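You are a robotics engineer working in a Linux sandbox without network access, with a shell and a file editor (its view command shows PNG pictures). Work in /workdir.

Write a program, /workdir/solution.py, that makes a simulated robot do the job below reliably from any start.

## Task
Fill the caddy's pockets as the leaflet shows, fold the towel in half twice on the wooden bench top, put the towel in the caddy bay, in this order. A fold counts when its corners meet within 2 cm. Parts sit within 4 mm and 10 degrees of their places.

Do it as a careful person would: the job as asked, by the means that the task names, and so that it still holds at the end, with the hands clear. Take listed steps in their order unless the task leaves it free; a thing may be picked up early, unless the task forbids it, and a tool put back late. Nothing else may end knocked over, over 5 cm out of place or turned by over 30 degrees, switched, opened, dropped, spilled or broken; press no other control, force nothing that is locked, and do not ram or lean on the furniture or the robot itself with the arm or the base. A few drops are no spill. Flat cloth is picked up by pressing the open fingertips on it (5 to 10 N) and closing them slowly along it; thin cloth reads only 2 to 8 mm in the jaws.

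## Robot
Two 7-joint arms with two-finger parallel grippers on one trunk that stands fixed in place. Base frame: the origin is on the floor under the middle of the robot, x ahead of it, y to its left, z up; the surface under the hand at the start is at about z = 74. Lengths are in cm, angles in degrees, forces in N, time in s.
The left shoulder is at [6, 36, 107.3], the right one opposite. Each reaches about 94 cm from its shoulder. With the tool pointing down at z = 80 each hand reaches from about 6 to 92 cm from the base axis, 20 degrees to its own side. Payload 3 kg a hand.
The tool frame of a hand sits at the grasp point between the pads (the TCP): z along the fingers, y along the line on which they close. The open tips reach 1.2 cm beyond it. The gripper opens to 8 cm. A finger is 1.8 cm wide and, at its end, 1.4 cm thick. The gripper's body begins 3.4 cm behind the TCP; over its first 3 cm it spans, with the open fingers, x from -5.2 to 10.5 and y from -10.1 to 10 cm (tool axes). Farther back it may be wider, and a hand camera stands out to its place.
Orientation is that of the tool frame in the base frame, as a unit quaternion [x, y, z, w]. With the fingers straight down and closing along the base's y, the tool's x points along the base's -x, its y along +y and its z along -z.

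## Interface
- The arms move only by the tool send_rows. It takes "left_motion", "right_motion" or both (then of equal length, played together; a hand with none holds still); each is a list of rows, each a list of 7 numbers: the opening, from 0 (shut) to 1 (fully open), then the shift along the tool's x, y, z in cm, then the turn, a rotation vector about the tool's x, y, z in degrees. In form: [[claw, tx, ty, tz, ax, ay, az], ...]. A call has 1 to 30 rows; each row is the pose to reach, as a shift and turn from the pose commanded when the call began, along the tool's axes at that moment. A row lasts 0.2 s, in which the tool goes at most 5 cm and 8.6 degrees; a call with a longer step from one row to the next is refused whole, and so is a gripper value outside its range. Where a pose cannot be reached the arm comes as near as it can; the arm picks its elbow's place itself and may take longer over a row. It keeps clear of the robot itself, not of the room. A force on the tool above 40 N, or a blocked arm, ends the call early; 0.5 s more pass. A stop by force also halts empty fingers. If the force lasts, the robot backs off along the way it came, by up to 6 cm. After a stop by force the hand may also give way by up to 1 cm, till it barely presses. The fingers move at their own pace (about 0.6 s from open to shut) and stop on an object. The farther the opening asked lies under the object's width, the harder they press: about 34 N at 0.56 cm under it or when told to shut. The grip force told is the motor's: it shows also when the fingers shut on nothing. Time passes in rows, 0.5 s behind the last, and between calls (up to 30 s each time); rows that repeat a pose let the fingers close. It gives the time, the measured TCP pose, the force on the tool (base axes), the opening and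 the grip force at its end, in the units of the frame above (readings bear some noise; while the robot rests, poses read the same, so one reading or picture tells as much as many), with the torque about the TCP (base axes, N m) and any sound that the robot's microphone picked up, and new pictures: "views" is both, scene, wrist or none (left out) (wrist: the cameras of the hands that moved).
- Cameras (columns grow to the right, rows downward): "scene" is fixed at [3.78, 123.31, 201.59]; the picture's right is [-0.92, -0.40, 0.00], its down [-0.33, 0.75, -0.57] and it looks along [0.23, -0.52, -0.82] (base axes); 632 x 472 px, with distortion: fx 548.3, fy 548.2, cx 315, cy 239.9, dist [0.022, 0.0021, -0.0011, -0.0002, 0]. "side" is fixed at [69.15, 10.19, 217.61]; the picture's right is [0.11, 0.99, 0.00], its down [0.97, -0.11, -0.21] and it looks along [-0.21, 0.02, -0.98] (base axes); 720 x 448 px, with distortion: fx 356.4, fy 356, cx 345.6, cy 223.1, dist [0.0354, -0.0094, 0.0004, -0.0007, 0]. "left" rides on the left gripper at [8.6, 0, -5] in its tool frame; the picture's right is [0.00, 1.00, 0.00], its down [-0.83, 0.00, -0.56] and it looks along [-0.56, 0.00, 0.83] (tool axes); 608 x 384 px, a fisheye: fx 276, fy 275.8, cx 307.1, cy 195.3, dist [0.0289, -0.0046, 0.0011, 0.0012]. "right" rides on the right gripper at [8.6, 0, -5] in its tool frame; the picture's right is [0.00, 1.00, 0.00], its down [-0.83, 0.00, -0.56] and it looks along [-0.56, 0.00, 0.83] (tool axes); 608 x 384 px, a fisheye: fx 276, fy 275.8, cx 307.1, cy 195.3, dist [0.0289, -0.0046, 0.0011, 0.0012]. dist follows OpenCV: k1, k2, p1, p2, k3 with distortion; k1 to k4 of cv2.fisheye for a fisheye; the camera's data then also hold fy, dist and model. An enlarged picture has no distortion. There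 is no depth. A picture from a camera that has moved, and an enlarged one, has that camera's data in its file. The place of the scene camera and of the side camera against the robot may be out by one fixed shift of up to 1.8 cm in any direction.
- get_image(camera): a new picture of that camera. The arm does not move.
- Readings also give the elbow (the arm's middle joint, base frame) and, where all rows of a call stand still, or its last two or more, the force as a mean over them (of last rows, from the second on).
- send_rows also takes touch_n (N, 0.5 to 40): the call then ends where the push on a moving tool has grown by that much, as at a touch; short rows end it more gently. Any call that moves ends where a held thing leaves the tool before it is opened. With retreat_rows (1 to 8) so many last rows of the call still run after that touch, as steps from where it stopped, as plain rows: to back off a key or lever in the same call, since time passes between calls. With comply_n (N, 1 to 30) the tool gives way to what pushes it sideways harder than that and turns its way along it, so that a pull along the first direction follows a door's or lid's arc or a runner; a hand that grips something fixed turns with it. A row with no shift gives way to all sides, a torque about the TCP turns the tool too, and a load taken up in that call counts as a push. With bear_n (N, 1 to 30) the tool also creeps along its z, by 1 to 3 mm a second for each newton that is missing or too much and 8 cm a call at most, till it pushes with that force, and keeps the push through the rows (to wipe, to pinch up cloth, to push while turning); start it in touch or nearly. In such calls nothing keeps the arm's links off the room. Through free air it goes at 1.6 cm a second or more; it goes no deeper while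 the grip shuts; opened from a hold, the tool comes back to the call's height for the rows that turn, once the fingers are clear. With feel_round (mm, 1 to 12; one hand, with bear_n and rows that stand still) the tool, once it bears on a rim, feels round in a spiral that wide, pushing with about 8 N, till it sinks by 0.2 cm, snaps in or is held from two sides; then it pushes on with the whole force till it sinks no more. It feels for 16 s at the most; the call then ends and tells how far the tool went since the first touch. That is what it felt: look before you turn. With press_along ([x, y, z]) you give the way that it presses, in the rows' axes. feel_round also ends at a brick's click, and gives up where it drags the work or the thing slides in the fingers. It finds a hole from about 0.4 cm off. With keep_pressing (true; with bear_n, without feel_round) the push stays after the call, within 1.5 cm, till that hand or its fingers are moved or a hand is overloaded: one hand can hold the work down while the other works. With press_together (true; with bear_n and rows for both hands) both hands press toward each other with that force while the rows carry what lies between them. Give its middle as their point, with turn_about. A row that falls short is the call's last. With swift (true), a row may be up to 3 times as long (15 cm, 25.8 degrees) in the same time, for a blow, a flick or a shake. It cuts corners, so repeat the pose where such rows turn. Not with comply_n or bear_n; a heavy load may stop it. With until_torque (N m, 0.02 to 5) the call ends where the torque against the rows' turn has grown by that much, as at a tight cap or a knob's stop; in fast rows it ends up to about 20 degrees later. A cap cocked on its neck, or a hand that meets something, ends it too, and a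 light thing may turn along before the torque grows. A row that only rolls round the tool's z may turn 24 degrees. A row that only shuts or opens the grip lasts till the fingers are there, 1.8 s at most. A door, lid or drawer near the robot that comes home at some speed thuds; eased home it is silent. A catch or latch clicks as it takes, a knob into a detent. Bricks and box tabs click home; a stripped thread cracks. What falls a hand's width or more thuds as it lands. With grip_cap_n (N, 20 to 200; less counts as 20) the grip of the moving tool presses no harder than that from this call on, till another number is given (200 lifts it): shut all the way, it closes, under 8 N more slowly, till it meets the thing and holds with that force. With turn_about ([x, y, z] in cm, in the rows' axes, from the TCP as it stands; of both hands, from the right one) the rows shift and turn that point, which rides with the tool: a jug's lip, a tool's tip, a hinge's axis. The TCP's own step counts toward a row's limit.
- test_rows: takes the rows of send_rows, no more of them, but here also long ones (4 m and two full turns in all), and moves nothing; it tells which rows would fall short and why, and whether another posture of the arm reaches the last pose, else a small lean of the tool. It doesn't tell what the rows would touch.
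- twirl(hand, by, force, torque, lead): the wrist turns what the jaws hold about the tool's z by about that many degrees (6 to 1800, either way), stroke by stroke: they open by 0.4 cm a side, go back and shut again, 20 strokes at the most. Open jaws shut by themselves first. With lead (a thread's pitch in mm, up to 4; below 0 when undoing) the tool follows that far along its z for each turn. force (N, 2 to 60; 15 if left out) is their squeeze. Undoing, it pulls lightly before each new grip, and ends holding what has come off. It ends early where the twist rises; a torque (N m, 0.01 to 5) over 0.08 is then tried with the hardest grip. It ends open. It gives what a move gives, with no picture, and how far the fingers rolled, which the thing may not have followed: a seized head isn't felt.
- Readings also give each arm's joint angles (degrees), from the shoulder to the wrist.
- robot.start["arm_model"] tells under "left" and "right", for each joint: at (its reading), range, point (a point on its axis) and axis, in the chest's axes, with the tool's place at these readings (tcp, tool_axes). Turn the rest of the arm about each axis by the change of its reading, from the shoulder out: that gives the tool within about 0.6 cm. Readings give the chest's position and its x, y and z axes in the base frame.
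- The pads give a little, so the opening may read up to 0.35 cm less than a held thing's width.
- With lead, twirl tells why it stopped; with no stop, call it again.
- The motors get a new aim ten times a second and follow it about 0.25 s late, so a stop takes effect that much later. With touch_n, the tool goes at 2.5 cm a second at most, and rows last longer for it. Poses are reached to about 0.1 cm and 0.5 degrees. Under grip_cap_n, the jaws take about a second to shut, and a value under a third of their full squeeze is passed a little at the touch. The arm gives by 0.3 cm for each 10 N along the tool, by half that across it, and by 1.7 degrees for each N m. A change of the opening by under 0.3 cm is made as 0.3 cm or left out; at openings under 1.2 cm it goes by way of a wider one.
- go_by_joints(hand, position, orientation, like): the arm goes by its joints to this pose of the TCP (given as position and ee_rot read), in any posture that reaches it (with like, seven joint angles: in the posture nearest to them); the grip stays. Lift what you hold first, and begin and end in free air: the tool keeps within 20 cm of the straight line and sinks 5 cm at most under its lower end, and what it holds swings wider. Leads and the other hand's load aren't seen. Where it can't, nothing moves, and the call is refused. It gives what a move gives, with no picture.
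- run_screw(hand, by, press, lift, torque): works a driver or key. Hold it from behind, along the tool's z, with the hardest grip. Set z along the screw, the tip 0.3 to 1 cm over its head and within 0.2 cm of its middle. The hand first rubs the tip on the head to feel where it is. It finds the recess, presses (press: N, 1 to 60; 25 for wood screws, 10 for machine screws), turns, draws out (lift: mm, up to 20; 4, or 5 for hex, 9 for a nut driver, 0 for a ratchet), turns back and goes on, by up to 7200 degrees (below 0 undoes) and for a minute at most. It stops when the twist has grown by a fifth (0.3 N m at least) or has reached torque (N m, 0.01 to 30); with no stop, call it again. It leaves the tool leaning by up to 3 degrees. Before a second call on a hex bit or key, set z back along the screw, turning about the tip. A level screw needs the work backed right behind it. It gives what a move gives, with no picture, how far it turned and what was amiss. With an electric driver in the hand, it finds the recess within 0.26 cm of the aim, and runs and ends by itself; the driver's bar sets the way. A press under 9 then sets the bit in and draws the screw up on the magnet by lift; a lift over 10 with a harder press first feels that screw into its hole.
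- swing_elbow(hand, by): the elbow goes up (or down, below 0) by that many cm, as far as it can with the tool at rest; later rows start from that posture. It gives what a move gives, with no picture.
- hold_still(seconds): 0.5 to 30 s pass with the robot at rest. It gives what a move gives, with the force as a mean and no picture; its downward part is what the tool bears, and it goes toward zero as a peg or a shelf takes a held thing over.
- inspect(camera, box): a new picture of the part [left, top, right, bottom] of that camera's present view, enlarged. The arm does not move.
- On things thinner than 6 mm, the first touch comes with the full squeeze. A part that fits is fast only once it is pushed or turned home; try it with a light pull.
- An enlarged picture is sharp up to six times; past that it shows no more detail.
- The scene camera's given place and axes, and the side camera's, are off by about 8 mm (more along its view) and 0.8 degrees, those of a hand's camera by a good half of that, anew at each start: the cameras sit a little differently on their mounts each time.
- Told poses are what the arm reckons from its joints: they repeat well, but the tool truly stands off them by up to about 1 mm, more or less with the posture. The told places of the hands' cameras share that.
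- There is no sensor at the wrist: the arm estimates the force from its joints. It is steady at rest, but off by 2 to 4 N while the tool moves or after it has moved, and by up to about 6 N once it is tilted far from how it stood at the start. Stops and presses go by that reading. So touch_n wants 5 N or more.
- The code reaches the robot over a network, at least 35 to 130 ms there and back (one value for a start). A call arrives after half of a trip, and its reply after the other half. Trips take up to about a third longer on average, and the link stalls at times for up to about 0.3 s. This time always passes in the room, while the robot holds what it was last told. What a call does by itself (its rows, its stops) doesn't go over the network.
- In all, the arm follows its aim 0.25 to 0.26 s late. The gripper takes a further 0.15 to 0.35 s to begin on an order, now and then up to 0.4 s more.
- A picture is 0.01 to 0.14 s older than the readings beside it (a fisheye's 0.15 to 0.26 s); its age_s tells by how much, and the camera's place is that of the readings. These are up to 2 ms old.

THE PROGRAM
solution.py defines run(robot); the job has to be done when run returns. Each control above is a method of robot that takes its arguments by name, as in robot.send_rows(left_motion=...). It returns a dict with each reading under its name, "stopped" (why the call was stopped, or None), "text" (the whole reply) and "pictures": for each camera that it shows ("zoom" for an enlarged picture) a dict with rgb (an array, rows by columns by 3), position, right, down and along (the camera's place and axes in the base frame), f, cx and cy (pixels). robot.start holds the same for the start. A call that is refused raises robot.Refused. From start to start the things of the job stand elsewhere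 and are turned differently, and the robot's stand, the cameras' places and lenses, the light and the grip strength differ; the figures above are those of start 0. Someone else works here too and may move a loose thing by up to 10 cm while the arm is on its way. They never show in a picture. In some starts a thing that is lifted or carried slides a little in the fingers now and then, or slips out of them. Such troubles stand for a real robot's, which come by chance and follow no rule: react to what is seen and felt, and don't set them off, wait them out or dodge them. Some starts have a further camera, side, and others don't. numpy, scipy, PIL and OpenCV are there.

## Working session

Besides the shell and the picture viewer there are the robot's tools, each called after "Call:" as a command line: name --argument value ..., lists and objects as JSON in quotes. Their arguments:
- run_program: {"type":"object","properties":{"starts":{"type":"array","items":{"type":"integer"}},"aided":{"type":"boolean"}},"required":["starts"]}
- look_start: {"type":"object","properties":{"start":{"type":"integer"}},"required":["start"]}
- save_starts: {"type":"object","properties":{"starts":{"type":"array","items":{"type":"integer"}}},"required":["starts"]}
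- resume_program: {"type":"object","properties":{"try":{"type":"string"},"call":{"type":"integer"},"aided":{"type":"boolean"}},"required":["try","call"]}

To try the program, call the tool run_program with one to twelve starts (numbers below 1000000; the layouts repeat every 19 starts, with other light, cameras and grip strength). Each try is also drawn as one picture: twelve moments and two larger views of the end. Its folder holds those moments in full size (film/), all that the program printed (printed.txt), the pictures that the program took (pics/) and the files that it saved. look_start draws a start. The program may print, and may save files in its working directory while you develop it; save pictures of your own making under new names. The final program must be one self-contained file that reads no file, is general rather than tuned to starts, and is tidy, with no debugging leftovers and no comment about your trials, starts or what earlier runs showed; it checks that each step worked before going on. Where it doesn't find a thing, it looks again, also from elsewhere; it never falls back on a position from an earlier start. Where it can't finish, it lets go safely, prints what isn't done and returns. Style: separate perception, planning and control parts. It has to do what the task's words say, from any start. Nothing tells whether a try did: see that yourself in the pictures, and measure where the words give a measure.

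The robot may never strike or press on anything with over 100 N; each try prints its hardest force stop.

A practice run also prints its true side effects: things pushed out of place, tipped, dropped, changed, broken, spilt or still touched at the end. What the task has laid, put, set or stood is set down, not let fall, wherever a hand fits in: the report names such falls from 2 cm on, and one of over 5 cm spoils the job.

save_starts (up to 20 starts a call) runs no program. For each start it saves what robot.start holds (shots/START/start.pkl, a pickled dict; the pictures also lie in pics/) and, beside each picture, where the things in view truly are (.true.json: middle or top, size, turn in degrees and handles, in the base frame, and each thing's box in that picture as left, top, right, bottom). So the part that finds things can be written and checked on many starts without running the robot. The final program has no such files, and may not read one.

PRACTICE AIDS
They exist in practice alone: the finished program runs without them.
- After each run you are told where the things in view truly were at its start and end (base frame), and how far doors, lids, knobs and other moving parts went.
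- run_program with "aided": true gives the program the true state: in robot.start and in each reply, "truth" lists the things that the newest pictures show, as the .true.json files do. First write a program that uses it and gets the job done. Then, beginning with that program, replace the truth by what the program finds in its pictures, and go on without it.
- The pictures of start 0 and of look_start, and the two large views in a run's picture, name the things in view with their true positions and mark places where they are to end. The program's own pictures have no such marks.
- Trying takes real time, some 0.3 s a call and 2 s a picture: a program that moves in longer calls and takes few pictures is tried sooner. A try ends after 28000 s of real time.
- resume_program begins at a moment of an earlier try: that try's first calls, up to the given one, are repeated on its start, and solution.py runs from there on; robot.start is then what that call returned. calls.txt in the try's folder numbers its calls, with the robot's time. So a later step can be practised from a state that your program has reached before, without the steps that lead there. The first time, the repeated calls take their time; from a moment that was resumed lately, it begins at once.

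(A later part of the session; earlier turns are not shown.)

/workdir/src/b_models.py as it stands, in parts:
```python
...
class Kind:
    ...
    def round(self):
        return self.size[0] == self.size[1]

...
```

Call:
run_program --starts '[57,59,62,64,65,66,67,69,70,72,73,74]' --aided true

```text
start 57: the program ran to its end; ended at 598 s after 311 calls; force stops 0; side effects: shop towel is still touched; picture: runs/100_start57/film.png
truly, at the start (base frame, cm): spare servo middle [42.7, -13.2, 77.2], turned -90.0 degrees; grease pot middle [53.1, -10.1, 77.6], turned -118.0 degrees; fuse case middle [38.1, -13.2, 77.3], turned -90.0 degrees; spare motor middle [47.7, -13.2, 78.5], turned -90.0 degrees; purple cell middle [62.9, -11.0, 78.6], turned -90.0 degrees; purple cell middle [62.9, -15.4, 78.6], turned -90.0 degrees; battery pack middle [54.4, -23.1, 75.0], turned -175.0 degrees; towel middle [50.5, 39.5, 76.1], its own corners [[55.9, 37.6, 74.1], [53.2, 50.4, 75.6], [51.2, 48.2, 74.1], [39.9, 30.4, 74.1]], 25% lying open; wooden bench top top [67.5, 37.0, 74.0], turned 90.0 degrees; caddy bay top [50.5, 13.0, 74.6], turned -90.0 degrees; spares board middle [50.5, -13.2, 75.2], turned -90.0 degrees; pit caddy middle [50.5, 9.0, 75.5], turned -90.0 degrees; pit kit leaflet middle [80.0, 23.4, 87.3], turned -94.0 degrees; green fuse middle [73.9, -50.7, 76.7], turned -90.0 degrees; team t-shirt middle [78.5, 60.8, 76.6], its own corners (two of the hem, then the upper outer ends) [[84.0, 63.1, 74.6], [81.4, 58.5, 74.2], [77.6, 64.2, 74.1], [78.6, 46.2, 74.7]], the middle of its top edge [74.5, 57.0, 74.2], 20% lying open; cube relay middle [62.7, -51.1, 76.9], turned -90.0 degrees
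truly, at the end (base frame, cm): spare servo middle [42.7, -13.2, 77.2], turned -90.0 degrees; grease pot middle [53.1, -10.1, 77.6], turned -118.0 degrees; fuse case middle [38.1, -13.2, 77.3], turned -90.0 degrees; spare motor middle [47.7, -13.2, 78.5], turned -90.0 degrees; purple cell middle [62.9, -11.0, 78.6], turned -90.0 degrees; purple cell middle [62.9, -15.4, 78.6], turned -90.0 degrees; battery pack middle [54.4, -23.1, 75.0], turned -175.0 degrees; towel middle [54.5, 37.8, 75.0], its own corners [[41.5, 30.0, 74.2], [57.9, 14.8, 79.0], [39.8, 47.9, 74.1], [63.0, 60.0, 75.6]], 57% lying open; wooden bench top top [67.5, 37.0, 74.0], turned 90.0 degrees; caddy bay top [50.5, 13.0, 74.6], turned -90.0 degrees; pit caddy middle [50.5, 9.0, 75.5], turned -90.0 degrees; team t-shirt middle [78.5, 60.8, 76.6], its own corners (two of the hem, then the upper outer ends) [[84.0, 63.1, 74.6], [81.4, 58.5, 74.2], [77.6, 64.2, 74.1], [78.6, 46.2, 74.7]], the middle of its top edge [74.5, 57.0, 74.2], 20% lying open; folded team t-shirt middle [48.9, 77.7, 77.1], turned -89.0 degrees; folded team t-shirt middle [49.8, 78.2, 75.0], turned -91.0 degrees; pit kit leaflet middle [80.0, 23.4, 87.3], turned -94.0 degrees; spares board middle [50.5, -13.2, 75.2], turned -90.0 degrees

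start 59: the program ran to its end; ended at 361 s after 172 calls; force stops 0; side effects: none; picture: runs/100_start59/film.png
truly, at the start (base frame, cm): spare servo middle [44.0, -21.7, 75.0], turned -19.0 degrees; grease pot middle [56.8, -9.5, 77.6], turned 35.0 degrees; fuse case middle [36.4, -13.7, 77.3], turned 28.0 degrees; spare motor middle [47.7, -13.2, 78.5], turned -90.0 degrees; purple cell middle [62.9, -11.0, 78.6], turned -90.0 degrees; purple cell middle [62.9, -15.4, 78.6], turned -90.0 degrees; battery pack middle [54.8, -17.6, 78.7], turned -174.0 degrees; towel middle [52.2, 44.3, 75.9], its own corners [[57.2, 44.0, 74.1], [56.6, 54.1, 74.1], [54.0, 54.0, 74.1], [40.0, 39.6, 74.1]], 32% lying open; wooden bench top top [67.5, 37.0, 74.0], turned 90.0 degrees; caddy bay top [50.5, 13.0, 74.6], turned -90.0 degrees; spares board middle [50.5, -13.2, 75.2], turned -90.0 degrees; pit caddy middle [50.5, 9.0, 75.5], turned -90.0 degrees; pit kit leaflet middle [79.1, 20.9, 87.3], turned -94.0 degrees; cube relay middle [62.7, -51.1, 76.9], turned -90.0 degrees
truly, at the end (base frame, cm): spare servo middle [44.0, -21.7, 75.0], turned -19.0 degrees; grease pot middle [56.8, -9.5, 77.6], turned 35.0 degrees; fuse case middle [36.4, -13.7, 77.3], turned 28.0 degrees; spare motor middle [47.7, -13.2, 78.5], turned -90.0 degrees; purple cell middle [62.9, -11.0, 78.6], turned -90.0 degrees; purple cell middle [62.9, -15.4, 78.6], turned -90.0 degrees; battery pack middle [54.8, -17.6, 78.7], turned -174.0 degrees; towel middle [49.7, 13.5, 75.0], its own corners [[59.0, 6.9, 74.7], [58.7, 6.9, 75.6], [59.7, 7.7, 75.4], [57.7, 7.7, 76.6]], 25% lying open; wooden bench top top [67.5, 37.0, 74.0], turned 90.0 degrees; caddy bay top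 [50.5, 13.0, 74.6], turned -90.0 degrees; spares board middle [50.5, -13.2, 75.2], turned -90.0 degrees; pit caddy middle [50.5, 9.0, 75.5], turned -90.0 degrees; pit kit leaflet middle [79.1, 20.9, 87.3], turned -94.0 degrees; processor module middle [57.1, -52.8, 76.4], turned -90.0 degrees; cube relay middle [62.7, -51.1, 76.9], turned -90.0 degrees

start 62: the program ran to its end; ended at 513 s after 267 calls; force stops 0; side effects: none; picture: runs/100_start62/film.png
truly, at the start (base frame, cm): spare servo middle [42.7, -13.2, 77.2], turned -90.0 degrees; grease pot middle [38.2, -9.7, 77.6], turned 153.0 degrees; fuse case middle [37.9, -19.7, 76.8], turned 127.0 degrees; spare motor middle [48.9, -12.0, 78.5], turned 73.0 degrees; purple cell middle [62.9, -11.0, 78.6], turned -90.0 degrees; purple cell middle [62.9, -15.4, 78.6], turned -90.0 degrees; battery pack middle [58.0, -13.2, 78.7], turned -90.0 degrees; towel middle [49.2, 39.3, 76.3], its own corners [[54.3, 40.2, 74.1], [52.4, 51.7, 75.2], [55.0, 40.7, 78.5], [40.0, 29.4, 74.1]], 24% lying open; wooden bench top top [67.5, 37.0, 74.0], turned 90.0 degrees; caddy bay top [50.5, 13.0, 74.6], turned -90.0 degrees; spares board middle [50.5, -13.2, 75.2], turned -90.0 degrees; pit caddy middle [50.5, 9.0, 75.5], turned -90.0 degrees; pit kit leaflet middle [82.2, 23.5, 87.3], turned -85.0 degrees
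truly, at the end (base frame, cm): spare servo middle [42.7, -13.2, 77.2], turned -90.0 degrees; grease pot middle [38.2, -9.7, 77.6], turned 153.0 degrees; fuse case middle [37.9, -19.7, 76.8], turned 127.0 degrees; spare motor middle [48.9, -12.0, 78.5], turned 73.0 degrees; purple cell middle [62.9, -11.0, 78.6], turned -90.0 degrees; purple cell middle [62.9, -15.4, 78.6], turned -90.0 degrees; battery pack middle [58.0, -13.2, 78.7], turned -90.0 degrees; towel middle [57.8, 47.9, 74.6], its own corners [[56.6, 67.7, 75.5], [62.9, 66.1, 76.7], [53.0, 30.9, 74.3], [49.6, 32.0, 75.7]], 41% lying open; wooden bench top top [67.5, 37.0, 74.0], turned 90.0 degrees; caddy bay top [50.5, 13.0, 74.6], turned -90.0 degrees; folded team t-shirt middle [48.9, 77.7, 77.1], turned -89.0 degrees; team t-shirt middle [78.5, 60.8, 76.6], its own corners (two of the hem, then the upper outer ends) [[84.0, 63.1, 74.6], [81.4, 58.5, 74.2], [77.6, 64.2, 74.1], [78.6, 46.2, 74.7]], the middle of its top edge [74.5, 57.0, 74.2], 20% lying open; folded team t-shirt middle [49.8, 78.2, 75.0], turned -91.0 degrees; spares board middle [50.5, -13.2, 75.2], turned -90.0 degrees; pit caddy middle [50.5, 9.0, 75.5], turned -90.0 degrees; processor module middle [57.1, -52.8, 76.4], turned -90.0 degrees

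start 64: the program ran to its end; ended at 396 s after 197 calls; force stops 1, the hardest at 40 N; side effects: none; picture: runs/100_start64/film.png
truly, at the start (base frame, cm): spare servo middle [42.7, -13.2, 77.2], turned -90.0 degrees; grease pot middle [53.1, -13.2, 77.6], turned -90.0 degrees; fuse case middle [32.6, -18.9, 75.1], turned 84.0 degrees; spare motor middle [36.4, -9.1, 78.5], turned 101.0 degrees; purple cell middle [62.9, -11.0, 78.6], turned -90.0 degrees; purple cell middle [67.8, -24.7, 75.0], turned 66.0 degrees; battery pack middle [59.1, -13.4, 78.7], turned -90.0 degrees; towel middle [51.6, 42.7, 75.9], its own corners [[55.8, 40.5, 74.1], [55.6, 52.7, 74.1], [52.4, 51.8, 74.1], [41.0, 37.0, 74.1]], 29% lying open; wooden bench top top [67.5, 37.0, 74.0], turned 90.0 degrees; caddy bay top [50.5, 12.9, 74.6], turned -90.0 degrees; pit caddy middle [50.5, 9.0, 75.5], turned -90.0 degrees; spares board middle [50.5, -13.2, 75.2], turned -90.0 degrees; pit kit leaflet middle [81.6, 22.0, 87.3], turned -81.0 degrees
truly, at the end (base frame, cm): spare servo middle [42.7, -13.2, 77.2], turned -90.0 degrees; grease pot middle [53.1, -13.2, 77.6], turned -90.0 degrees; fuse case middle [32.6, -18.9, 75.1], turned 84.0 degrees; spare motor middle [36.4, -9.1, 78.5], turned 101.0 degrees; purple cell middle [62.9, -11.0, 78.6], turned -90.0 degrees; purple cell middle [67.8, -24.7, 75.0], turned 66.0 degrees; battery pack middle [59.1, -13.4, 78.7], turned -90.0 degrees; towel middle [49.7, 13.8, 75.0], its own corners [[58.4, 7.2, 74.7], [59.1, 7.7, 74.7], [59.4, 6.9, 74.8], [59.3, 8.4, 75.4]], 26% lying open; wooden bench top top [67.5, 37.0, 74.0], turned 90.0 degrees; caddy bay top [50.5, 13.0, 74.6], turned -90.0 degrees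; spares board middle [50.5, -13.2, 75.2], turned -90.0 degrees; pit caddy middle [50.5, 9.0, 75.5], turned -90.0 degrees; pit kit leaflet middle [81.6, 22.0, 87.3], turned -81.0 degrees; processor module middle [57.1, -52.8, 76.4], turned -90.0 degrees; cube relay middle [62.7, -51.2, 76.9], turned -90.0 degrees

start 65: the program ran to its end; ended at 409 s after 193 calls; force stops 0; side effects: none; picture: runs/100_start65/film.png
truly, at the start (base frame, cm): spare servo middle [42.7, -23.2, 77.2], turned -90.0 degrees; grease pot middle [53.1, -23.2, 77.6], turned -90.0 degrees; fuse case middle [38.1, -23.2, 77.3], turned -90.0 degrees; spare motor middle [47.7, -23.2, 78.5], turned -90.0 degrees; purple cell middle [62.9, -21.0, 78.6], turned -90.0 degrees; purple cell middle [53.6, -19.1, 78.6], turned 79.0 degrees; battery pack middle [59.0, -27.6, 78.7], turned 101.0 degrees; towel middle [52.0, 27.7, 76.4], its own corners [[56.3, 28.8, 74.1], [54.0, 37.5, 77.1], [54.2, 24.8, 80.7], [42.1, 21.7, 74.1]], 24% lying open; wooden bench top top [67.5, 27.0, 74.0], turned 90.0 degrees; caddy bay top [50.5, 2.9, 74.6], turned -90.0 degrees; spares board middle [50.5, -23.2, 75.2], turned -90.0 degrees; pit caddy middle [50.5, -1.0, 75.5], turned -90.0 degrees; pit kit leaflet middle [79.2, 14.2, 87.3], turned -90.0 degrees; team t-shirt middle [78.5, 50.8, 76.6], its own corners (two of the hem, then the upper outer ends) [[84.0, 53.1, 74.6], [81.4, 48.4, 74.2], [77.6, 54.2, 74.1], [78.7, 36.2, 74.7]], the middle of its top edge [74.5, 47.0, 74.2], 20% lying open
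truly, at the end (base frame, cm): spare servo middle [42.7, -23.2, 77.2], turned -90.0 degrees; grease pot middle [53.1, -23.2, 77.6], turned -90.0 degrees; fuse case middle [38.1, -23.2, 77.3], turned -90.0 degrees; spare motor middle [47.7, -23.2, 78.5], turned -90.0 degrees; purple cell middle [62.9, -21.0, 78.6], turned -90.0 degrees; purple cell middle [53.6, -19.1, 78.6], turned 79.0 degrees; battery pack middle [59.0, -27.6, 78.7], turned 101.0 degrees; towel middle [49.8, 3.2, 75.1], its own corners [[58.9, -3.3, 74.9], [59.2, -1.9, 74.8], [60.0, -2.7, 75.4], [59.3, -2.8, 76.0]], 27% lying open; wooden bench top top [67.5, 27.0, 74.0], turned 90.0 degrees; caddy bay top [50.5, 2.9, 74.6], turned -90.0 degrees; spares board middle [50.5, -23.2, 75.2], turned -90.0 degrees; pit caddy middle [50.5, -1.0, 75.5], turned -90.0 degrees; pit kit leaflet middle [79.2, 14.2, 87.3], turned -90.0 degrees; processor module middle [57.1, -62.8, 76.4], turned -90.0 degrees; cube relay middle [62.7, -61.2, 76.9], turned -90.0 degrees

start 66: the program ran to its end; ended at 551 s after 288 calls; force stops 0; side effects: shop towel is still touched; picture: runs/100_start66/film.png
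truly, at the start (base frame, cm): spare servo middle [42.7, -3.2, 77.2], turned -90.0 degrees; grease pot middle [53.1, -3.2, 77.6], turned -90.0 degrees; fuse case middle [38.1, -3.2, 77.3], turned -90.0 degrees; spare motor middle [47.7, -3.2, 78.5], turned -90.0 degrees; purple cell middle [54.4, 3.9, 77.5], turned 73.0 degrees; purple cell middle [49.1, -11.2, 75.0], turned -1.0 degrees; battery pack middle [68.1, -12.8, 75.0], turned -156.0 degrees; towel middle [52.3, 48.5, 76.1], its own corners [[57.5, 46.5, 74.1], [57.4, 59.9, 77.2], [48.6, 55.7, 74.1], [42.9, 38.4, 74.1]], 27% lying open; wooden bench top top [67.5, 47.0, 74.0], turned 90.0 degrees; caddy bay top [50.5, 23.0, 74.6], turned -90.0 degrees; spares board middle [50.5, -3.2, 75.2], turned -90.0 degrees; pit caddy middle [50.5, 19.0, 75.5], turned -90.0 degrees; pit kit leaflet middle [79.4, 30.6, 87.3], turned -93.0 degrees
truly, at the end (base frame, cm): spare servo middle [42.7, -3.2, 77.2], turned -90.0 degrees; grease pot middle [53.1, -3.2, 77.6], turned -90.0 degrees; fuse case middle [38.1, -3.2, 77.3], turned -90.0 degrees; spare motor middle [47.7, -3.2, 78.5], turned -90.0 degrees; purple cell middle [54.4, 3.9, 77.5], turned 73.0 degrees; purple cell middle [49.1, -11.2, 75.0], turned -1.0 degrees; battery pack middle [68.1, -12.8, 75.0], turned -156.0 degrees; towel middle [53.6, 47.4, 75.0], its own corners [[56.2, 24.8, 78.0], [45.4, 39.3, 76.0], [58.9, 71.3, 74.1], [37.0, 56.3, 75.5]], 60% lying open; wooden bench top top [67.5, 47.0, 74.0], turned 90.0 degrees; caddy bay top [50.5, 23.0, 74.6], turned -90.0 degrees; pit caddy middle [50.5, 19.0, 75.5], turned -90.0 degrees; team t-shirt middle [78.5, 70.8, 76.6], its own corners (two of the hem, then the upper outer ends) [[84.0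, 73.1, 74.6], [81.4, 68.4, 74.2], [77.6, 74.2, 74.1], [78.7, 56.2, 74.7]], the middle of its top edge [74.5, 67.0, 74.2], 20% lying open; pit kit leaflet middle [79.4, 30.6, 87.3], turned -93.0 degrees; folded team t-shirt middle [49.0, 87.7, 77.1], turned -89.0 degrees; folded team t-shirt middle [49.8, 88.2, 75.0], turned -91.0 degrees; spares board middle [50.5, -3.2, 75.2], turned -90.0 degrees

start 67: the program ran to its end; ended at 583 s after 293 calls; force stops 0; side effects: none; picture: runs/100_start67/film.png
truly, at the start (base frame, cm): spare servo middle [43.5, -20.9, 75.0], turned 11.0 degrees; grease pot middle [55.8, -21.7, 75.6], turned -1.0 degrees; fuse case middle [36.2, -15.5, 77.3], turned 76.0 degrees; spare motor middle [47.7, -13.2, 78.5], turned -90.0 degrees; purple cell middle [51.6, -6.1, 77.5], turned -112.0 degrees; purple cell middle [62.9, -15.4, 78.6], turned -90.0 degrees; battery pack middle [58.0, -13.2, 78.7], turned -90.0 degrees; towel middle [47.7, 41.5, 76.1], its own corners [[51.8, 41.7, 74.1], [51.8, 52.9, 74.1], [53.7, 45.0, 77.9], [45.4, 34.4, 75.9]], 24% lying open; wooden bench top top [67.5, 37.0, 74.0], turned 90.0 degrees; caddy bay top [50.5, 13.0, 74.6], turned -90.0 degrees; spares board middle [50.5, -13.2, 75.2], turned -90.0 degrees; pit caddy middle [50.5, 9.1, 75.5], turned -90.0 degrees; team t-shirt middle [78.5, 60.8, 76.6], its own corners (two of the hem, then the upper outer ends) [[84.0, 63.1, 74.6], [81.4, 58.5, 74.2], [77.6, 64.2, 74.1], [78.6, 46.2, 74.7]], the middle of its top edge [74.5, 57.0, 74.2], 20% lying open; pit kit leaflet middle [83.1, 22.3, 87.3], turned -98.0 degrees; cube relay middle [62.7, -51.1, 76.9], turned -90.0 degrees; folded team t-shirt middle [48.9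, 77.7, 77.1], turned -89.0 degrees
truly, at the end (base frame, cm): spare servo middle [43.5, -20.9, 75.0], turned 11.0 degrees; grease pot middle [55.8, -21.7, 75.6], turned -1.0 degrees; fuse case middle [36.2, -15.5, 77.3], turned 76.0 degrees; spare motor middle [47.7, -13.2, 78.5], turned -90.0 degrees; purple cell middle [51.6, -6.1, 77.5], turned -112.0 degrees; purple cell middle [62.9, -15.4, 78.6], turned -90.0 degrees; battery pack middle [58.0, -13.2, 78.7], turned -90.0 degrees; towel middle [49.9, 13.7, 74.9], its own corners [[59.3, 7.5, 75.1], [58.8, 7.1, 75.0], [59.3, 7.6, 75.3], [59.7, 7.6, 75.2]], 26% lying open; wooden bench top top [67.5, 37.0, 74.0], turned 90.0 degrees; caddy bay top [50.5, 13.0, 74.6], turned -90.0 degrees; spares board middle [50.5, -13.2, 75.2], turned -90.0 degrees; pit caddy middle [50.5, 9.1, 75.5], turned -90.0 degrees; processor module middle [57.1, -52.8, 76.4], turned -90.0 degrees; pit kit leaflet middle [83.1, 22.3, 87.3], turned -98.0 degrees; cube relay middle [62.7, -51.1, 76.9], turned -90.0 degrees

start 69: the program ran to its end; ended at 329 s after 156 calls; force stops 0; side effects: none; picture: runs/100_start69/film.png
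truly, at the start (base frame, cm): spare servo middle [39.8, -6.8, 76.4], turned -180.0 degrees; grease pot middle [53.1, -13.2, 77.6], turned -90.0 degrees; fuse case middle [35.8, -16.2, 77.3], turned 150.0 degrees; spare motor middle [42.5, -14.8, 78.5], turned -131.0 degrees; purple cell middle [62.9, -11.0, 78.6], turned -90.0 degrees; purple cell middle [62.9, -15.4, 78.6], turned -90.0 degrees; battery pack middle [58.0, -13.2, 78.7], turned -90.0 degrees; towel middle [48.8, 39.6, 76.0], its own corners [[53.9, 40.0, 74.1], [57.4, 47.2, 76.4], [52.7, 42.4, 78.2], [37.4, 31.2, 74.1]], 25% lying open; wooden bench top top [67.5, 37.0, 74.0], turned 90.0 degrees; caddy bay top [50.5, 13.0, 74.6], turned -90.0 degrees; spares board middle [50.5, -13.2, 75.2], turned -90.0 degrees; pit caddy middle [50.5, 9.0, 75.5], turned -90.0 degrees; pit kit leaflet middle [79.9, 21.7, 87.3], turned -88.0 degrees
truly, at the end (base frame, cm): spare servo middle [39.8, -6.8, 76.4], turned -180.0 degrees; grease pot middle [53.1, -13.2, 77.6], turned -90.0 degrees; fuse case middle [35.8, -16.2, 77.3], turned 150.0 degrees; spare motor middle [42.5, -14.8, 78.5], turned -131.0 degrees; purple cell middle [62.9, -11.0, 78.6], turned -90.0 degrees; purple cell middle [62.9, -15.4, 78.6], turned -90.0 degrees; battery pack middle [58.0, -13.2, 78.7], turned -90.0 degrees; towel middle [49.7, 13.5, 75.0], its own corners [[58.8, 7.1, 75.7], [59.4, 7.4, 75.6], [59.1, 7.9, 75.2], [58.7, 7.1, 75.5]], 25% lying open; wooden bench top top [67.5, 37.0, 74.0], turned 90.0 degrees; caddy bay top [50.5, 13.0, 74.6], turned -90.0 degrees; spares board middle [50.5, -13.2, 75.2], turned -90.0 degrees; pit caddy middle [50.5, 9.0, 75.5], turned -90.0 degrees; pit kit leaflet middle [79.9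, 21.7, 87.3], turned -88.0 degrees; processor module middle [57.1, -52.8, 76.4], turned -90.0 degrees; cube relay middle [62.7, -51.1, 76.9], turned -90.0 degrees

start 70: the program ran to its end; ended at 307 s after 179 calls; force stops 1, the hardest at 40 N; side effects: shop towel is still touched; picture: runs/100_start70/film.png
truly, at the start (base frame, cm): spare servo middle [42.5, -12.8, 77.2], turned -92.0 degrees; grease pot middle [52.9, -13.2, 77.6], turned -92.0 degrees; fuse case middle [37.8, -10.3, 77.3], turned -15.0 degrees; spare motor middle [47.5, -13.0, 78.5], turned -92.0 degrees; purple cell middle [62.8, -11.3, 78.6], turned -92.0 degrees; purple cell middle [47.1, -17.2, 78.6], turned 81.0 degrees; battery pack middle [59.5, -23.0, 75.0], turned -15.0 degrees; towel middle [50.4, 42.2, 76.0], its own corners [[55.4, 40.7, 74.1], [54.8, 53.3, 75.1], [52.4, 50.8, 74.1], [38.9, 32.9, 74.1]], 29% lying open; wooden bench top top [67.5, 37.0, 74.0], turned 90.0 degrees; caddy bay top [50.5, 13.0, 74.6], turned -90.0 degrees; pit caddy middle [50.5, 9.0, 75.5], turned -90.0 degrees; spares board middle [50.3, -13.1, 75.2], turned -92.0 degrees; pit kit leaflet middle [80.8, 21.0, 87.3], turned -93.0 degrees
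truly, at the end (base frame, cm): spare servo middle [42.5, -12.8, 77.2], turned -92.0 degrees; grease pot middle [52.9, -13.2, 77.6], turned -92.0 degrees; fuse case middle [37.8, -10.3, 77.3], turned -15.0 degrees; spare motor middle [47.5, -13.0, 78.5], turned -92.0 degrees; purple cell middle [62.8, -11.3, 78.6], turned -92.0 degrees; purple cell middle [47.1, -17.2, 78.6], turned 81.0 degrees; battery pack middle [59.5, -23.0, 75.0], turned -15.0 degrees; towel middle [40.4, 37.1, 75.1], its own corners [[54.3, 29.8, 74.4], [37.7, 14.3, 80.3], [52.7, 47.0, 74.1], [35.5, 58.6, 74.6]], 51% lying open; wooden bench top top [67.5, 37.0, 74.0], turned 90.0 degrees; caddy bay top [50.5, 13.0, 74.6], turned -90.0 degrees; pit caddy middle [50.5, 9.0, 75.5], turned -90.0 degrees; folded team t-shirt middle [48.9, 77.7, 77.1], turned -89.0 degrees; folded team t-shirt middle [49.8, 78.2, 75.0], turned -91.0 degrees; spares board middle [50.3, -13.1, 75.2], turned -92.0 degrees; pit kit leaflet middle [80.8, 21.0, 87.3], turned -93.0 degrees; team t-shirt middle [78.5, 60.8, 76.6], its own corners (two of the hem, then the upper outer ends) [[84.0, 63.1, 74.6], [81.4, 58.5, 74.2], [77.6, 64.2, 74.1], [78.6, 46.2, 74.7]], the middle of its top edge [74.5, 57.0, 74.2], 20% lying open

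start 72: the program ran to its end; ended at 358 s after 170 calls; force stops 1, the hardest at 40 N; side effects: none; picture: runs/100_start72/film.png
truly, at the start (base frame, cm): spare servo middle [42.0, -15.2, 77.2], turned 78.0 degrees; grease pot middle [53.1, -13.2, 77.6], turned -90.0 degrees; fuse case middle [35.4, -19.8, 76.8], turned -119.0 degrees; spare motor middle [47.7, -13.2, 78.5], turned -90.0 degrees; purple cell middle [37.4, -9.1, 78.6], turned -129.0 degrees; purple cell middle [62.9, -15.4, 78.6], turned -90.0 degrees; battery pack middle [58.0, -13.2, 78.7], turned -90.0 degrees; towel middle [54.5, 44.0, 76.0], its own corners [[58.8, 43.9, 74.1], [58.8, 53.7, 77.3], [55.2, 56.3, 74.1], [43.0, 34.8, 74.1]], 31% lying open; wooden bench top top [67.5, 37.0, 74.0], turned 90.0 degrees; caddy bay top [50.5, 12.9, 74.6], turned -90.0 degrees; spares board middle [50.5, -13.2, 75.2], turned -90.0 degrees; pit caddy middle [50.5, 9.0, 75.5], turned -90.0 degrees; pit kit leaflet middle [83.6, 21.5, 87.3], turned -94.0 degrees; team t-shirt middle [78.5, 60.8, 76.6], its own corners (two of the hem, then the upper outer ends) [[84.0, 63.1, 74.6], [81.4, 58.4, 74.2], [77.6, 64.2, 74.1], [78.7, 46.2, 74.7]], the middle of its top edge [74.5, 57.0, 74.2], 20% lying open
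truly, at the end (base frame, cm): spare servo middle [42.0, -15.2, 77.2], turned 78.0 degrees; grease pot middle [53.1, -13.2, 77.6], turned -90.0 degrees; fuse case middle [35.4, -19.8, 76.8], turned -119.0 degrees; spare motor middle [47.7, -13.2, 78.5], turned -90.0 degrees; purple cell middle [37.4, -9.1, 78.6], turned -129.0 degrees; purple cell middle [62.9, -15.4, 78.6], turned -90.0 degrees; battery pack middle [58.0, -13.2, 78.7], turned -90.0 degrees; towel middle [50.3, 13.1, 75.0], its own corners [[59.1, 6.5, 75.4], [60.0, 6.9, 75.0], [59.1, 5.9, 74.7], [55.5, 10.3, 74.7]], 27% lying open; wooden bench top top [67.5, 37.0, 74.0], turned 90.0 degrees; caddy bay top [50.5, 12.9, 74.6], turned -90.0 degrees; spares board middle [50.5, -13.2, 75.2], turned -90.0 degrees; pit caddy middle [50.5, 9.0, 75.5], turned -90.0 degrees; processor module middle [57.1, -52.8, 76.4], turned -90.0 degrees; pit kit leaflet middle [83.6, 21.5, 87.3], turned -94.0 degrees; cube relay middle [62.7, -51.2, 76.9], turned -90.0 degrees

start 73: the program ran to its end; ended at 342 s after 156 calls; force stops 0; side effects: none; picture: runs/100_start73/film.png
truly, at the start (base frame, cm): spare servo middle [42.7, -13.2, 77.2], turned -90.0 degrees; grease pot middle [53.1, -13.2, 77.6], turned -90.0 degrees; fuse case middle [36.6, -11.4, 77.3], turned 65.0 degrees; spare motor middle [47.1, -15.7, 78.5], turned 93.0 degrees; purple cell middle [62.9, -11.0, 78.6], turned -90.0 degrees; purple cell middle [55.2, -21.2, 75.0], turned 0.0 degrees; battery pack middle [53.0, -9.0, 78.7], turned -176.0 degrees; towel middle [46.1, 39.3, 76.0], its own corners [[50.5, 39.7, 74.1], [49.5, 50.4, 74.1], [42.8, 51.4, 74.1], [37.3, 29.9, 74.2]], 28% lying open; wooden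 bench top top [67.5, 37.0, 74.0], turned 90.0 degrees; caddy bay top [50.5, 12.9, 74.6], turned -90.0 degrees; spares board middle [50.5, -13.2, 75.2], turned -90.0 degrees; pit caddy middle [50.5, 9.0, 75.5], turned -90.0 degrees; pit kit leaflet middle [81.2, 23.5, 87.3], turned -86.0 degrees; team t-shirt middle [78.5, 60.8, 76.6], its own corners (two of the hem, then the upper outer ends) [[84.0, 63.1, 74.6], [81.4, 58.4, 74.2], [77.6, 64.2, 74.1], [78.7, 46.2, 74.7]], the middle of its top edge [74.5, 57.0, 74.2], 20% lying open; cube relay middle [62.7, -51.2, 76.9], turned -90.0 degrees; driver module middle [68.3, -51.4, 76.6], turned -90.0 degrees
truly, at the end (base frame, cm): spare servo middle [42.7, -13.2, 77.2], turned -90.0 degrees; grease pot middle [53.1, -13.2, 77.6], turned -90.0 degrees; fuse case middle [36.6, -11.4, 77.3], turned 65.0 degrees; spare motor middle [47.1, -15.7, 78.5], turned 93.0 degrees; purple cell middle [62.9, -11.0, 78.6], turned -90.0 degrees; purple cell middle [55.2, -21.2, 75.0], turned 0.0 degrees; battery pack middle [53.0, -9.0, 78.7], turned -176.0 degrees; towel middle [49.6, 13.4, 75.0], its own corners [[58.9, 6.8, 75.8], [59.2, 7.1, 75.7], [58.7, 7.4, 75.3], [58.5, 6.7, 74.7]], 25% lying open; wooden bench top top [67.5, 37.0, 74.0], turned 90.0 degrees; caddy bay top [50.5, 13.0, 74.6], turned -90.0 degrees; spares board middle [50.5, -13.2, 75.2], turned -90.0 degrees; pit caddy middle [50.5, 9.0, 75.5], turned -90.0 degrees; pit kit leaflet middle [81.2, 23.5, 87.3], turned -86.0 degrees; processor module middle [57.1, -52.8, 76.4], turned -90.0 degrees

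start 74: the program ran to its end; ended at 383 s after 178 calls; force stops 0; side effects: none; picture: runs/100_start74/film.png
truly, at the start (base frame, cm): spare servo middle [42.7, -13.2, 77.2], turned -90.0 degrees; grease pot middle [53.1, -13.2, 77.6], turned -90.0 degrees; fuse case middle [36.0, -10.1, 77.3], turned -146.0 degrees; spare motor middle [52.4, -23.8, 75.8], turned 178.0 degrees; purple cell middle [47.0, -12.0, 78.6], turned -175.0 degrees; purple cell middle [47.9, -21.5, 75.1], turned 1.0 degrees; battery pack middle [58.0, -13.2, 78.7], turned -90.0 degrees; towel middle [46.0, 39.6, 76.1], its own corners [[50.2, 39.3, 74.1], [50.5, 51.5, 74.1], [50.0, 38.8, 79.5], [38.3, 29.1, 74.1]], 26% lying open; wooden bench top top [67.5, 37.0, 74.0], turned 90.0 degrees; caddy bay top [50.5, 13.0, 74.6], turned -90.0 degrees; spares board middle [50.5, -13.2, 75.2], turned -90.0 degrees; pit caddy middle [50.5, 9.0, 75.5], turned -90.0 degrees; pit kit leaflet middle [78.4, 23.4, 87.3], turned -90.0 degrees; team t-shirt middle [78.5, 60.8, 76.6], its own corners (two of the hem, then the upper outer ends) [[84.0, 63.1, 74.6], [81.4, 58.5, 74.2], [77.6, 64.2, 74.1], [78.6, 46.2, 74.7]], the middle of its top edge [74.5, 57.0, 74.2], 20% lying open
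truly, at the end (base frame, cm): spare servo middle [42.7, -13.2, 77.2], turned -90.0 degrees; grease pot middle [53.1, -13.2, 77.6], turned -90.0 degrees; fuse case middle [36.0, -10.1, 77.3], turned -146.0 degrees; spare motor middle [52.4, -23.8, 75.8], turned 178.0 degrees; purple cell middle [47.0, -12.0, 78.6], turned -175.0 degrees; purple cell middle [47.9, -21.5, 75.1], turned 1.0 degrees; battery pack middle [58.0, -13.2, 78.7], turned -90.0 degrees; towel middle [50.2, 13.6, 75.0], its own corners [[59.8, 7.4, 75.2], [59.0, 6.6, 76.1], [58.3, 6.6, 75.0], [59.9, 7.9, 75.3]], 27% lying open; wooden bench top top [67.5, 37.0, 74.0], turned 90.0 degrees; caddy bay top [50.5, 13.0, 74.6], turned -90.0 degrees; spares board middle [50.5, -13.2, 75.2], turned -90.0 degrees; pit caddy middle [50.5, 9.0, 75.5], turned -90.0 degrees; pit kit leaflet middle [78.4, 23.4, 87.3], turned -90.0 degrees; processor module middle [57.1, -52.8, 76.4], turned -90.0 degrees; cube relay middle [62.7, -51.1, 76.9], turned -90.0 degrees
```

```bash
cd /workdir; cat > lf.py <<'E'
import sys,re
run=sys.argv[1]
for s in sys.argv[2:]:
    print('\n==',s,end=' ')
    for l in open(f'runs/{run}_start{s}/log.txt'):
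        l=re.sub(r'^\[\d+\] ','',l.rstrip()).replace('np.float64','').replace(', ',',')
        l=re.sub(r' +',' ',l).replace('[ ','[').replace(' ]',']')
        if l.startswith('@ flat'): print('z',[round(c[2]-74,1) for c in eval(l[7:])],end=' '); on=1
        elif l.startswith('@'):
            m=re.search(r'size (\[.*?\]) notch (\[.*?\]) area \d+ \| (pairs.*?) \[.*?\] (.*)',l)
            print('\n  ',*(m.groups() if m else [l[:150]]),end=' ')
        elif l.startswith('#') and 'area' in l: last=l.split()[0]
        elif l.startswith('SPREAD'): print('\n SPREAD',l.split()[1],last,end=' ')
        elif l.startswith(('REDO','RESULT','STUCK','Trace','clamped','scooped')): print(l[:22],end=' ')
        elif l.startswith('sweep') and l.count('yaw')==2: print(re.findall(r' w[\d.]+',l),end=' ')
        elif 'SHORT' in l or 'orce' in l or 'REFUSED' in l: print('\n   !',l[:150],end=' ')
E
python lf.py 100 57 59 62 64 65 66 67 69 70 72 73 74
```

```text
== 57 
 SPREAD 179.5 #11 z [0.1, 0.1, 0.3, 0.1] [' w0.38', ' w0.35'] 
   [38.94 13.65] [0.86 0.1 0.48 0.72] pairs 3.0 1.2 max 40.1 [[0.0,0.0,0.1],[-2.9,-0.6,0.1],[-1.5,-40.1,0.1],[-1.9,-39.0,0.2]] clamped 0.35 
   [19.87 14.07] [0.37 1.08 1.36 1.3] pairs 1.2 3.6 max 3.6 [[0.0,0.0,0.4],[-0.8,0.7,0.9],[-0.8,-1.8,0.6],[1.4,1.1,0.7]] REDO 
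   !  SHORT [[49.24,40.05]] [<[40.44 31.23 79.] yaw -90.0 z [-0. 0. -1.]>] ight_joint angles: [-82.6,-12.4,133.5,89.5,23.6,48.5,-27.8] | right_elbow: [10.3 
   !  SHORT [[9.42,14.57]] [<[41.6 24.99 136.55] yaw -107.3 z [0.19 0.32 -0.93]>] ip_force: 0.2 | right_joint angles: [-82.6,-12.4,133.5,89.4,23.6,48.6,-27 STUCK time cap 
== 59 
 SPREAD 176.2 #14 z [0.1, 1.2, 0.2, 1.2] [' w0.53', ' w0.53'] 
   [39.66 13.58] [0.51 0.43 1.33 0.41] pairs 2.1 2.0 max 39.9 [[0.0,0.0,0.1],[-1.4,-1.5,0.1],[-0.2,-39.9,0.1],[-0.2,-38.4,1.4]] clamped 0.42 
   [20.27 13.72] [0.69 0.82 0.72 0.96] pairs 0.9 2.4 max 2.4 [[0.0,0.0,0.1],[0.2,-0.1,1.0],[-1.0,-1.0,0.8],[1.1,-0.8,1.9]] 
   [20.1 13.71] [0.75 0.83 0.66 1.02] pairs 0.7 2.4 max 2.4 [[0.0,0.0,0.1],[0.1,0.0,0.8],[-1.0,-1.0,0.5],[1.0,-0.7,1.7]] 
   [19.91 14.12] [0.57 0.64 0.75 1.05] pairs 1.4 2.7 max 2.7 [[0.0,0.0,-1.0],[-0.3,0.0,0.4],[-1.3,-0.9,-0.4],[0.5,-0.6,1.6]] scooped 0.53 [-10.8,29 
   [19.44 13.66] [0.4 0.38 0.57 0.65] pairs 0.9 2.3 max 2.4 [[0.0,0.0,0.7],[-0.3,0.0,1.6],[0.7,0.8,1.4],[-1.3,0.8,2.6]] RESULT True 361.0 
== 62 
 SPREAD 202.1 #15 z [0.1, 0.1, 0.6, 0.1] [' w0.24', ' w0.24'] 
   [39.33 13.73] [1.26 0.86 0.84 0.13] pairs 1.1 1.2 max 39.6 [[0.0,0.0,0.3],[0.5,1.0,0.3],[0.3,-38.4,0.1],[1.5,-38.6,0.3]] clamped 0.4 
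   [22.16 14.8] [0.56 2.45 1.8 2.51] pairs 7.7 2.6 max 12.3 [[0.0,0.0,1.0],[-7.4,2.0,0.1],[-12.0,2.6,0.1],[-9.6,3.5,0.2]] REDO STUCK time cap 
== 64 
   !  187.5 stopped in row 6 (left hand): the force on the tool passed its limit at 40 N (the readings are from after the l [45.57 47.68 75.29] F[-0.3 0. 3 
 SPREAD 221.0 #23 z [0.4, 2.3, 0.2, 0.2] [' w0.26', ' w0.26'] 
   [39.5 13.79] [0.69 0.1 0.59 0.25] pairs 0.5 2.6 max 39.0 [[0.0,0.0,0.8],[0.3,-0.4,0.6],[-1.0,-38.9,0.1],[1.6,-39.0,0.3]] clamped 0.4 
   [19.98 13.87] [0.14 0.55 0.7 0.64] pairs 0.2 1.7 max 1.7 [[0.0,0.0,0.1],[-0.2,-0.1,0.2],[-0.9,0.6,0.3],[-0.6,-1.0,0.7]] 
   [19.99 13.94] [0.09 0.49 0.75 0.75] pairs 0.2 1.7 max 1.7 [[0.0,0.0,0.1],[-0.2,-0.1,0.2],[-0.9,0.6,0.2],[-0.6,-1.0,0.7]] 
   [20.35 14.31] [0.75 0.34 0.71 0.79] pairs 0.3 1.8 max 1.8 [[0.0,0.0,-1.2],[-0.2,-0.2,-1.1],[-1.0,0.6,-1.0],[-1.1,-1.0,-0.1]] scooped 0.49 [-2.6,33. 
   [19.6 13.8] [0.46 0.31 0.52 0.62] pairs 0.9 1.6 max 1.7 [[0.0,0.0,0.7],[0.7,0.5,0.7],[1.0,-0.3,0.8],[0.9,1.2,1.4]] RESULT True 395.9 
== 65 
 SPREAD 214.6 #16 z [0.1, 0.1, 2.1, 0.5] [' w0.48', ' w0.51'] 
   [39.36 13.56] [0.58 0.15 0.71 0.16] pairs 1.6 1.2 max 39.9 [[0.0,0.0,0.9],[0.4,-1.5,1.0],[0.1,-39.9,0.1],[-0.3,-39.0,0.8]] clamped 0.48 
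   [19.72 13.38] [0.29 0.36 0.48 0.44] pairs 0.9 1.0 max 1.5 [[0.0,0.0,0.1],[0.1,-0.9,0.3],[-0.8,-0.1,0.6],[-0.2,0.0,1.4]] 
   [19.67 13.4] [0.29 0.39 0.45 0.56] pairs 0.9 0.9 max 1.3 [[0.0,0.0,0.1],[0.0,-0.9,0.3],[-0.8,-0.1,0.4],[-0.3,0.0,1.2]] 
   [19.6 13.56] [0.27 0.61 0.56 0.61] pairs 1.0 1.1 max 1.7 [[0.0,0.0,-1.1],[0.0,-1.0,-0.9],[-1.1,-0.1,-0.7],[-0.7,0.0,0.3]] scooped 0.63 [-20.0,18 
   [19.81 13.63] [0.36 0.19 0.62 0.54] pairs 1.4 0.9 max 1.5 [[0.0,0.0,0.9],[0.3,1.4,0.8],[1.1,0.6,1.4],[0.4,0.5,2.0]] RESULT True 409.1 
== 66 
 SPREAD 215.8 #16 z [0.1, 0.1, 3.9, 0.4] [' w0.46', ' w0.38'] 
   [39. 13.96] [1.04 0.21 0.82 0.14] pairs 1.0 1.0 max 39.6 [[0.0,0.0,0.8],[0.8,-0.4,0.4],[0.6,-39.6,0.1],[-0.2,-39.1,0.3]] clamped 0.46 
   [19.52 14.79] [1.16 0.45 1.42 0.49] pairs 0.9 2.2 max 2.6 [[0.0,0.0,0.1],[0.2,-0.9,0.3],[-0.2,-0.3,0.6],[0.9,1.6,0.2]] REDO 
   !  SHORT [[1.12,0.41]] [<[34.11 40.47 89.45] yaw -99.0 z [0.03 0.08 -1.]>] p_force: 0.1 | right_joint angles: [-101.9,-60.3,163.4,52.9,16.0,63.8,-17.6]  STUCK time cap 
== 67 
 SPREAD 181.7 #11 z [0.1, 0.1, 0.4, 0.1] [' w0.31', ' w0.45'] 
   [39.95 14.58] [1.81 0.62 1.35 0.37] pairs 2.2 3.6 max 40.6 [[0.0,0.0,0.3],[-0.2,2.2,0.1],[-2.1,-36.6,0.1],[1.0,-38.4,0.1]] REDO 
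 SPREAD 397.5 #28 z [0.1, 0.9, 1.9, 0.1] [' w0.31', ' w0.34'] 
   [39.35 13.6] [0.61 0.55 0.79 0.26] pairs 0.9 1.0 max 39.4 [[0.0,0.0,0.4],[-0.2,0.8,0.1],[-0.2,-38.6,0.1],[0.8,-38.6,0.3]] clamped 0.42 
   [19.86 13.6] [0.36 0.26 0.63 0.59] pairs 0.3 0.5 max 0.9 [[0.0,0.0,0.1],[-0.2,0.0,0.3],[-0.8,0.1,0.5],[-0.3,0.0,0.6]] 
   [19.69 13.54] [0.28 0.33 0.68 0.59] pairs 0.3 0.5 max 0.9 [[0.0,0.0,0.1],[-0.2,0.0,0.3],[-0.8,0.1,0.5],[-0.3,0.0,0.6]] 
   [19.92 14.01] [0.46 1.36 0.54 0.72] pairs 0.2 0.6 max 0.8 [[0.0,0.0,-0.8],[-0.2,0.1,-0.7],[-0.8,0.2,-0.7],[-0.3,0.2,-0.4]] scooped 0.48 [6.4,41.8 
   [19.7 13.78] [0.41 0.3 0.21 0.49] pairs 0.6 0.4 max 1.0 [[0.0,0.0,1.0],[0.5,0.4,1.1],[0.9,0.5,1.2],[0.5,0.5,1.3]] RESULT True 583.0 
== 69 
 SPREAD 151.0 #9 z [0.1, 1.0, 0.1, 0.1] [' w0.25', ' w0.25'] 
   [39.41 13.91] [0.69 0.09 0.65 0.14] pairs 0.3 0.6 max 39.6 [[0.0,0.0,0.1],[0.3,0.1,0.1],[0.2,-39.5,0.1],[-0.2,-39.0,0.2]] clamped 0.47 
   [19.82 13.72] [0.34 0.08 0.59 0.47] pairs 0.7 0.7 max 1.1 [[0.0,0.0,0.5],[-0.3,-0.6,0.5],[-0.6,-0.1,0.8],[-0.1,0.4,0.8]] 
   [19.77 13.82] [0.47 0.23 0.64 0.64] pairs 0.7 0.7 max 1.1 [[0.0,0.0,0.5],[-0.3,-0.6,0.5],[-0.6,-0.1,0.8],[-0.1,0.4,0.8]] 
   [19.51 13.91] [0.45 0.15 0.42 0.49] pairs 0.5 0.8 max 1.0 [[0.0,0.0,-0.5],[-0.2,-0.4,-0.6],[-0.6,0.1,-0.5],[-0.1,0.5,-0.1]] scooped 0.46 [-8.1,30. 
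   [19.6 13.6] [0.37 0.22 0.52 0.49] pairs 0.9 0.7 max 1.0 [[0.0,0.0,1.5],[0.4,0.8,1.2],[0.7,0.3,1.6],[0.1,0.0,1.7]] RESULT True 328.7 
== 70 
   !  56.9 stopped in row 8 (left hand): the force on the tool passed its limit at 40 N (the readings are from after the l [41.02 34.9 75.37] F[-1.1 0.2 2. STUCK time cap 
== 72 
   !  54.1 stopped in row 9 (left hand): the force on the tool passed its limit at 40 N (the readings are from after the l [45.77 36.6 75.41] F[0.1 -0.5 3. 
 SPREAD 182.1 #11 z [0.1, 0.4, 0.1, 0.1] [' w0.3', ' w0.3'] 
   [38.99 13.99] [0.79 0.2 0.79 0.31] pairs 0.2 0.4 max 39.7 [[0.0,0.0,0.2],[0.1,0.2,0.1],[0.0,-39.5,0.1],[-0.1,-39.2,0.3]] clamped 0.68 
   [19.73 13.86] [0.75 0.62 0.74 0.62] pairs 0.4 1.4 max 1.7 [[0.0,0.0,0.8],[-0.2,-0.3,0.7],[-1.2,-1.2,0.6],[0.0,-0.5,1.0]] 
   [19.83 13.7] [0.78 0.62 0.6 0.59] pairs 0.4 1.4 max 1.7 [[0.0,0.0,0.6],[-0.1,-0.4,0.6],[-1.1,-1.3,0.5],[0.1,-0.6,0.9]] 
   [19.8 14.01] [0.72 0.22 0.52 0.75] pairs 0.2 1.5 max 1.6 [[0.0,0.0,-0.6],[-0.1,-0.2,-0.6],[-1.2,-1.0,-0.4],[0.0,-0.3,0.2]] scooped 0.49 [-5.6,30. 
   [19.79 13.83] [0.46 0.4 0.65 1.07] pairs 5.7 1.1 max 5.7 [[0.0,0.0,0.7],[3.6,-4.4,0.7],[4.5,-3.4,1.0],[3.6,-3.8,1.4]] RESULT True 358.3 
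== 73 
 SPREAD 155.9 #9 z [1.1, 0.9, 0.1, 0.2] [' w0.27', ' w0.39'] 
   [39.34 13.52] [0.29 0.07 0.96 0.22] pairs 1.1 1.1 max 39.3 [[0.0,0.0,1.1],[-0.4,0.1,0.1],[-0.1,-39.2,0.1],[-0.8,-38.4,0.4]] clamped 0.43 
   [19.82 13.79] [0.37 0.24 0.83 0.58] pairs 0.7 0.6 max 1.2 [[0.0,0.0,0.1],[0.1,-0.4,0.7],[-0.5,-0.1,1.1],[-0.1,0.4,1.2]] 
   [19.69 13.8] [0.29 0.14 0.79 0.61] pairs 0.6 0.7 max 1.2 [[0.0,0.0,0.1],[0.1,-0.4,0.6],[-0.5,-0.1,1.0],[-0.1,0.4,1.2]] 
   [19.62 14.04] [0.33 0.43 0.57 0.74] pairs 1.3 0.8 max 1.9 [[0.0,0.0,-1.3],[-0.7,-0.1,-0.2],[-1.3,0.2,-0.2],[-0.9,0.7,0.2]] scooped 0.51 [-9.8,29. 
   [19.61 13.92] [0.27 0.22 0.21 0.49] pairs 0.9 0.4 max 1.3 [[0.0,0.0,0.7],[0.2,0.7,1.3],[0.7,0.4,1.7],[0.4,0.1,1.8]] RESULT True 341.6 
== 74 
 SPREAD 200.5 #12 z [0.1, 2.1, 1.7, 0.6] [' w0.42', ' w0.29'] 
   [39.39 14.11] [0.77 0.38 0.82 0.32] pairs 1.7 0.8 max 38.9 [[0.0,0.0,1.3],[1.1,-0.5,0.1],[-0.2,-38.9,0.1],[-0.5,-38.9,0.8]] clamped 0.45 
   [19.86 13.57] [0.46 0.46 0.45 0.59] pairs 2.2 1.3 max 2.2 [[0.0,0.0,0.5],[-0.6,-2.0,1.3],[-0.9,-0.6,0.8],[-0.5,0.0,1.9]] 
   [20.05 13.6] [0.62 0.58 0.51 0.63] pairs 1.9 1.3 max 1.9 [[0.0,0.0,0.4],[-1.1,-1.5,0.7],[-0.9,-0.6,0.3],[-0.7,0.0,1.4]] 
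   [20. 13.91] [0.09 0.63 0.51 0.63] pairs 2.0 2.2 max 2.5 [[0.0,0.0,-0.6],[-1.1,-1.7,-0.7],[-0.7,-0.7,-1.0],[-1.0,0.0,1.1]] scooped 0.48 [-9.3,30. 
   [19.95 13.66] [0.45 0.42 0.84 0.68] pairs 2.1 1.4 max 2.1 [[0.0,0.0,1.0],[1.6,1.3,1.3],[1.5,0.8,1.2],[0.7,0.0,2.1]] RESULT True 382.7 
```

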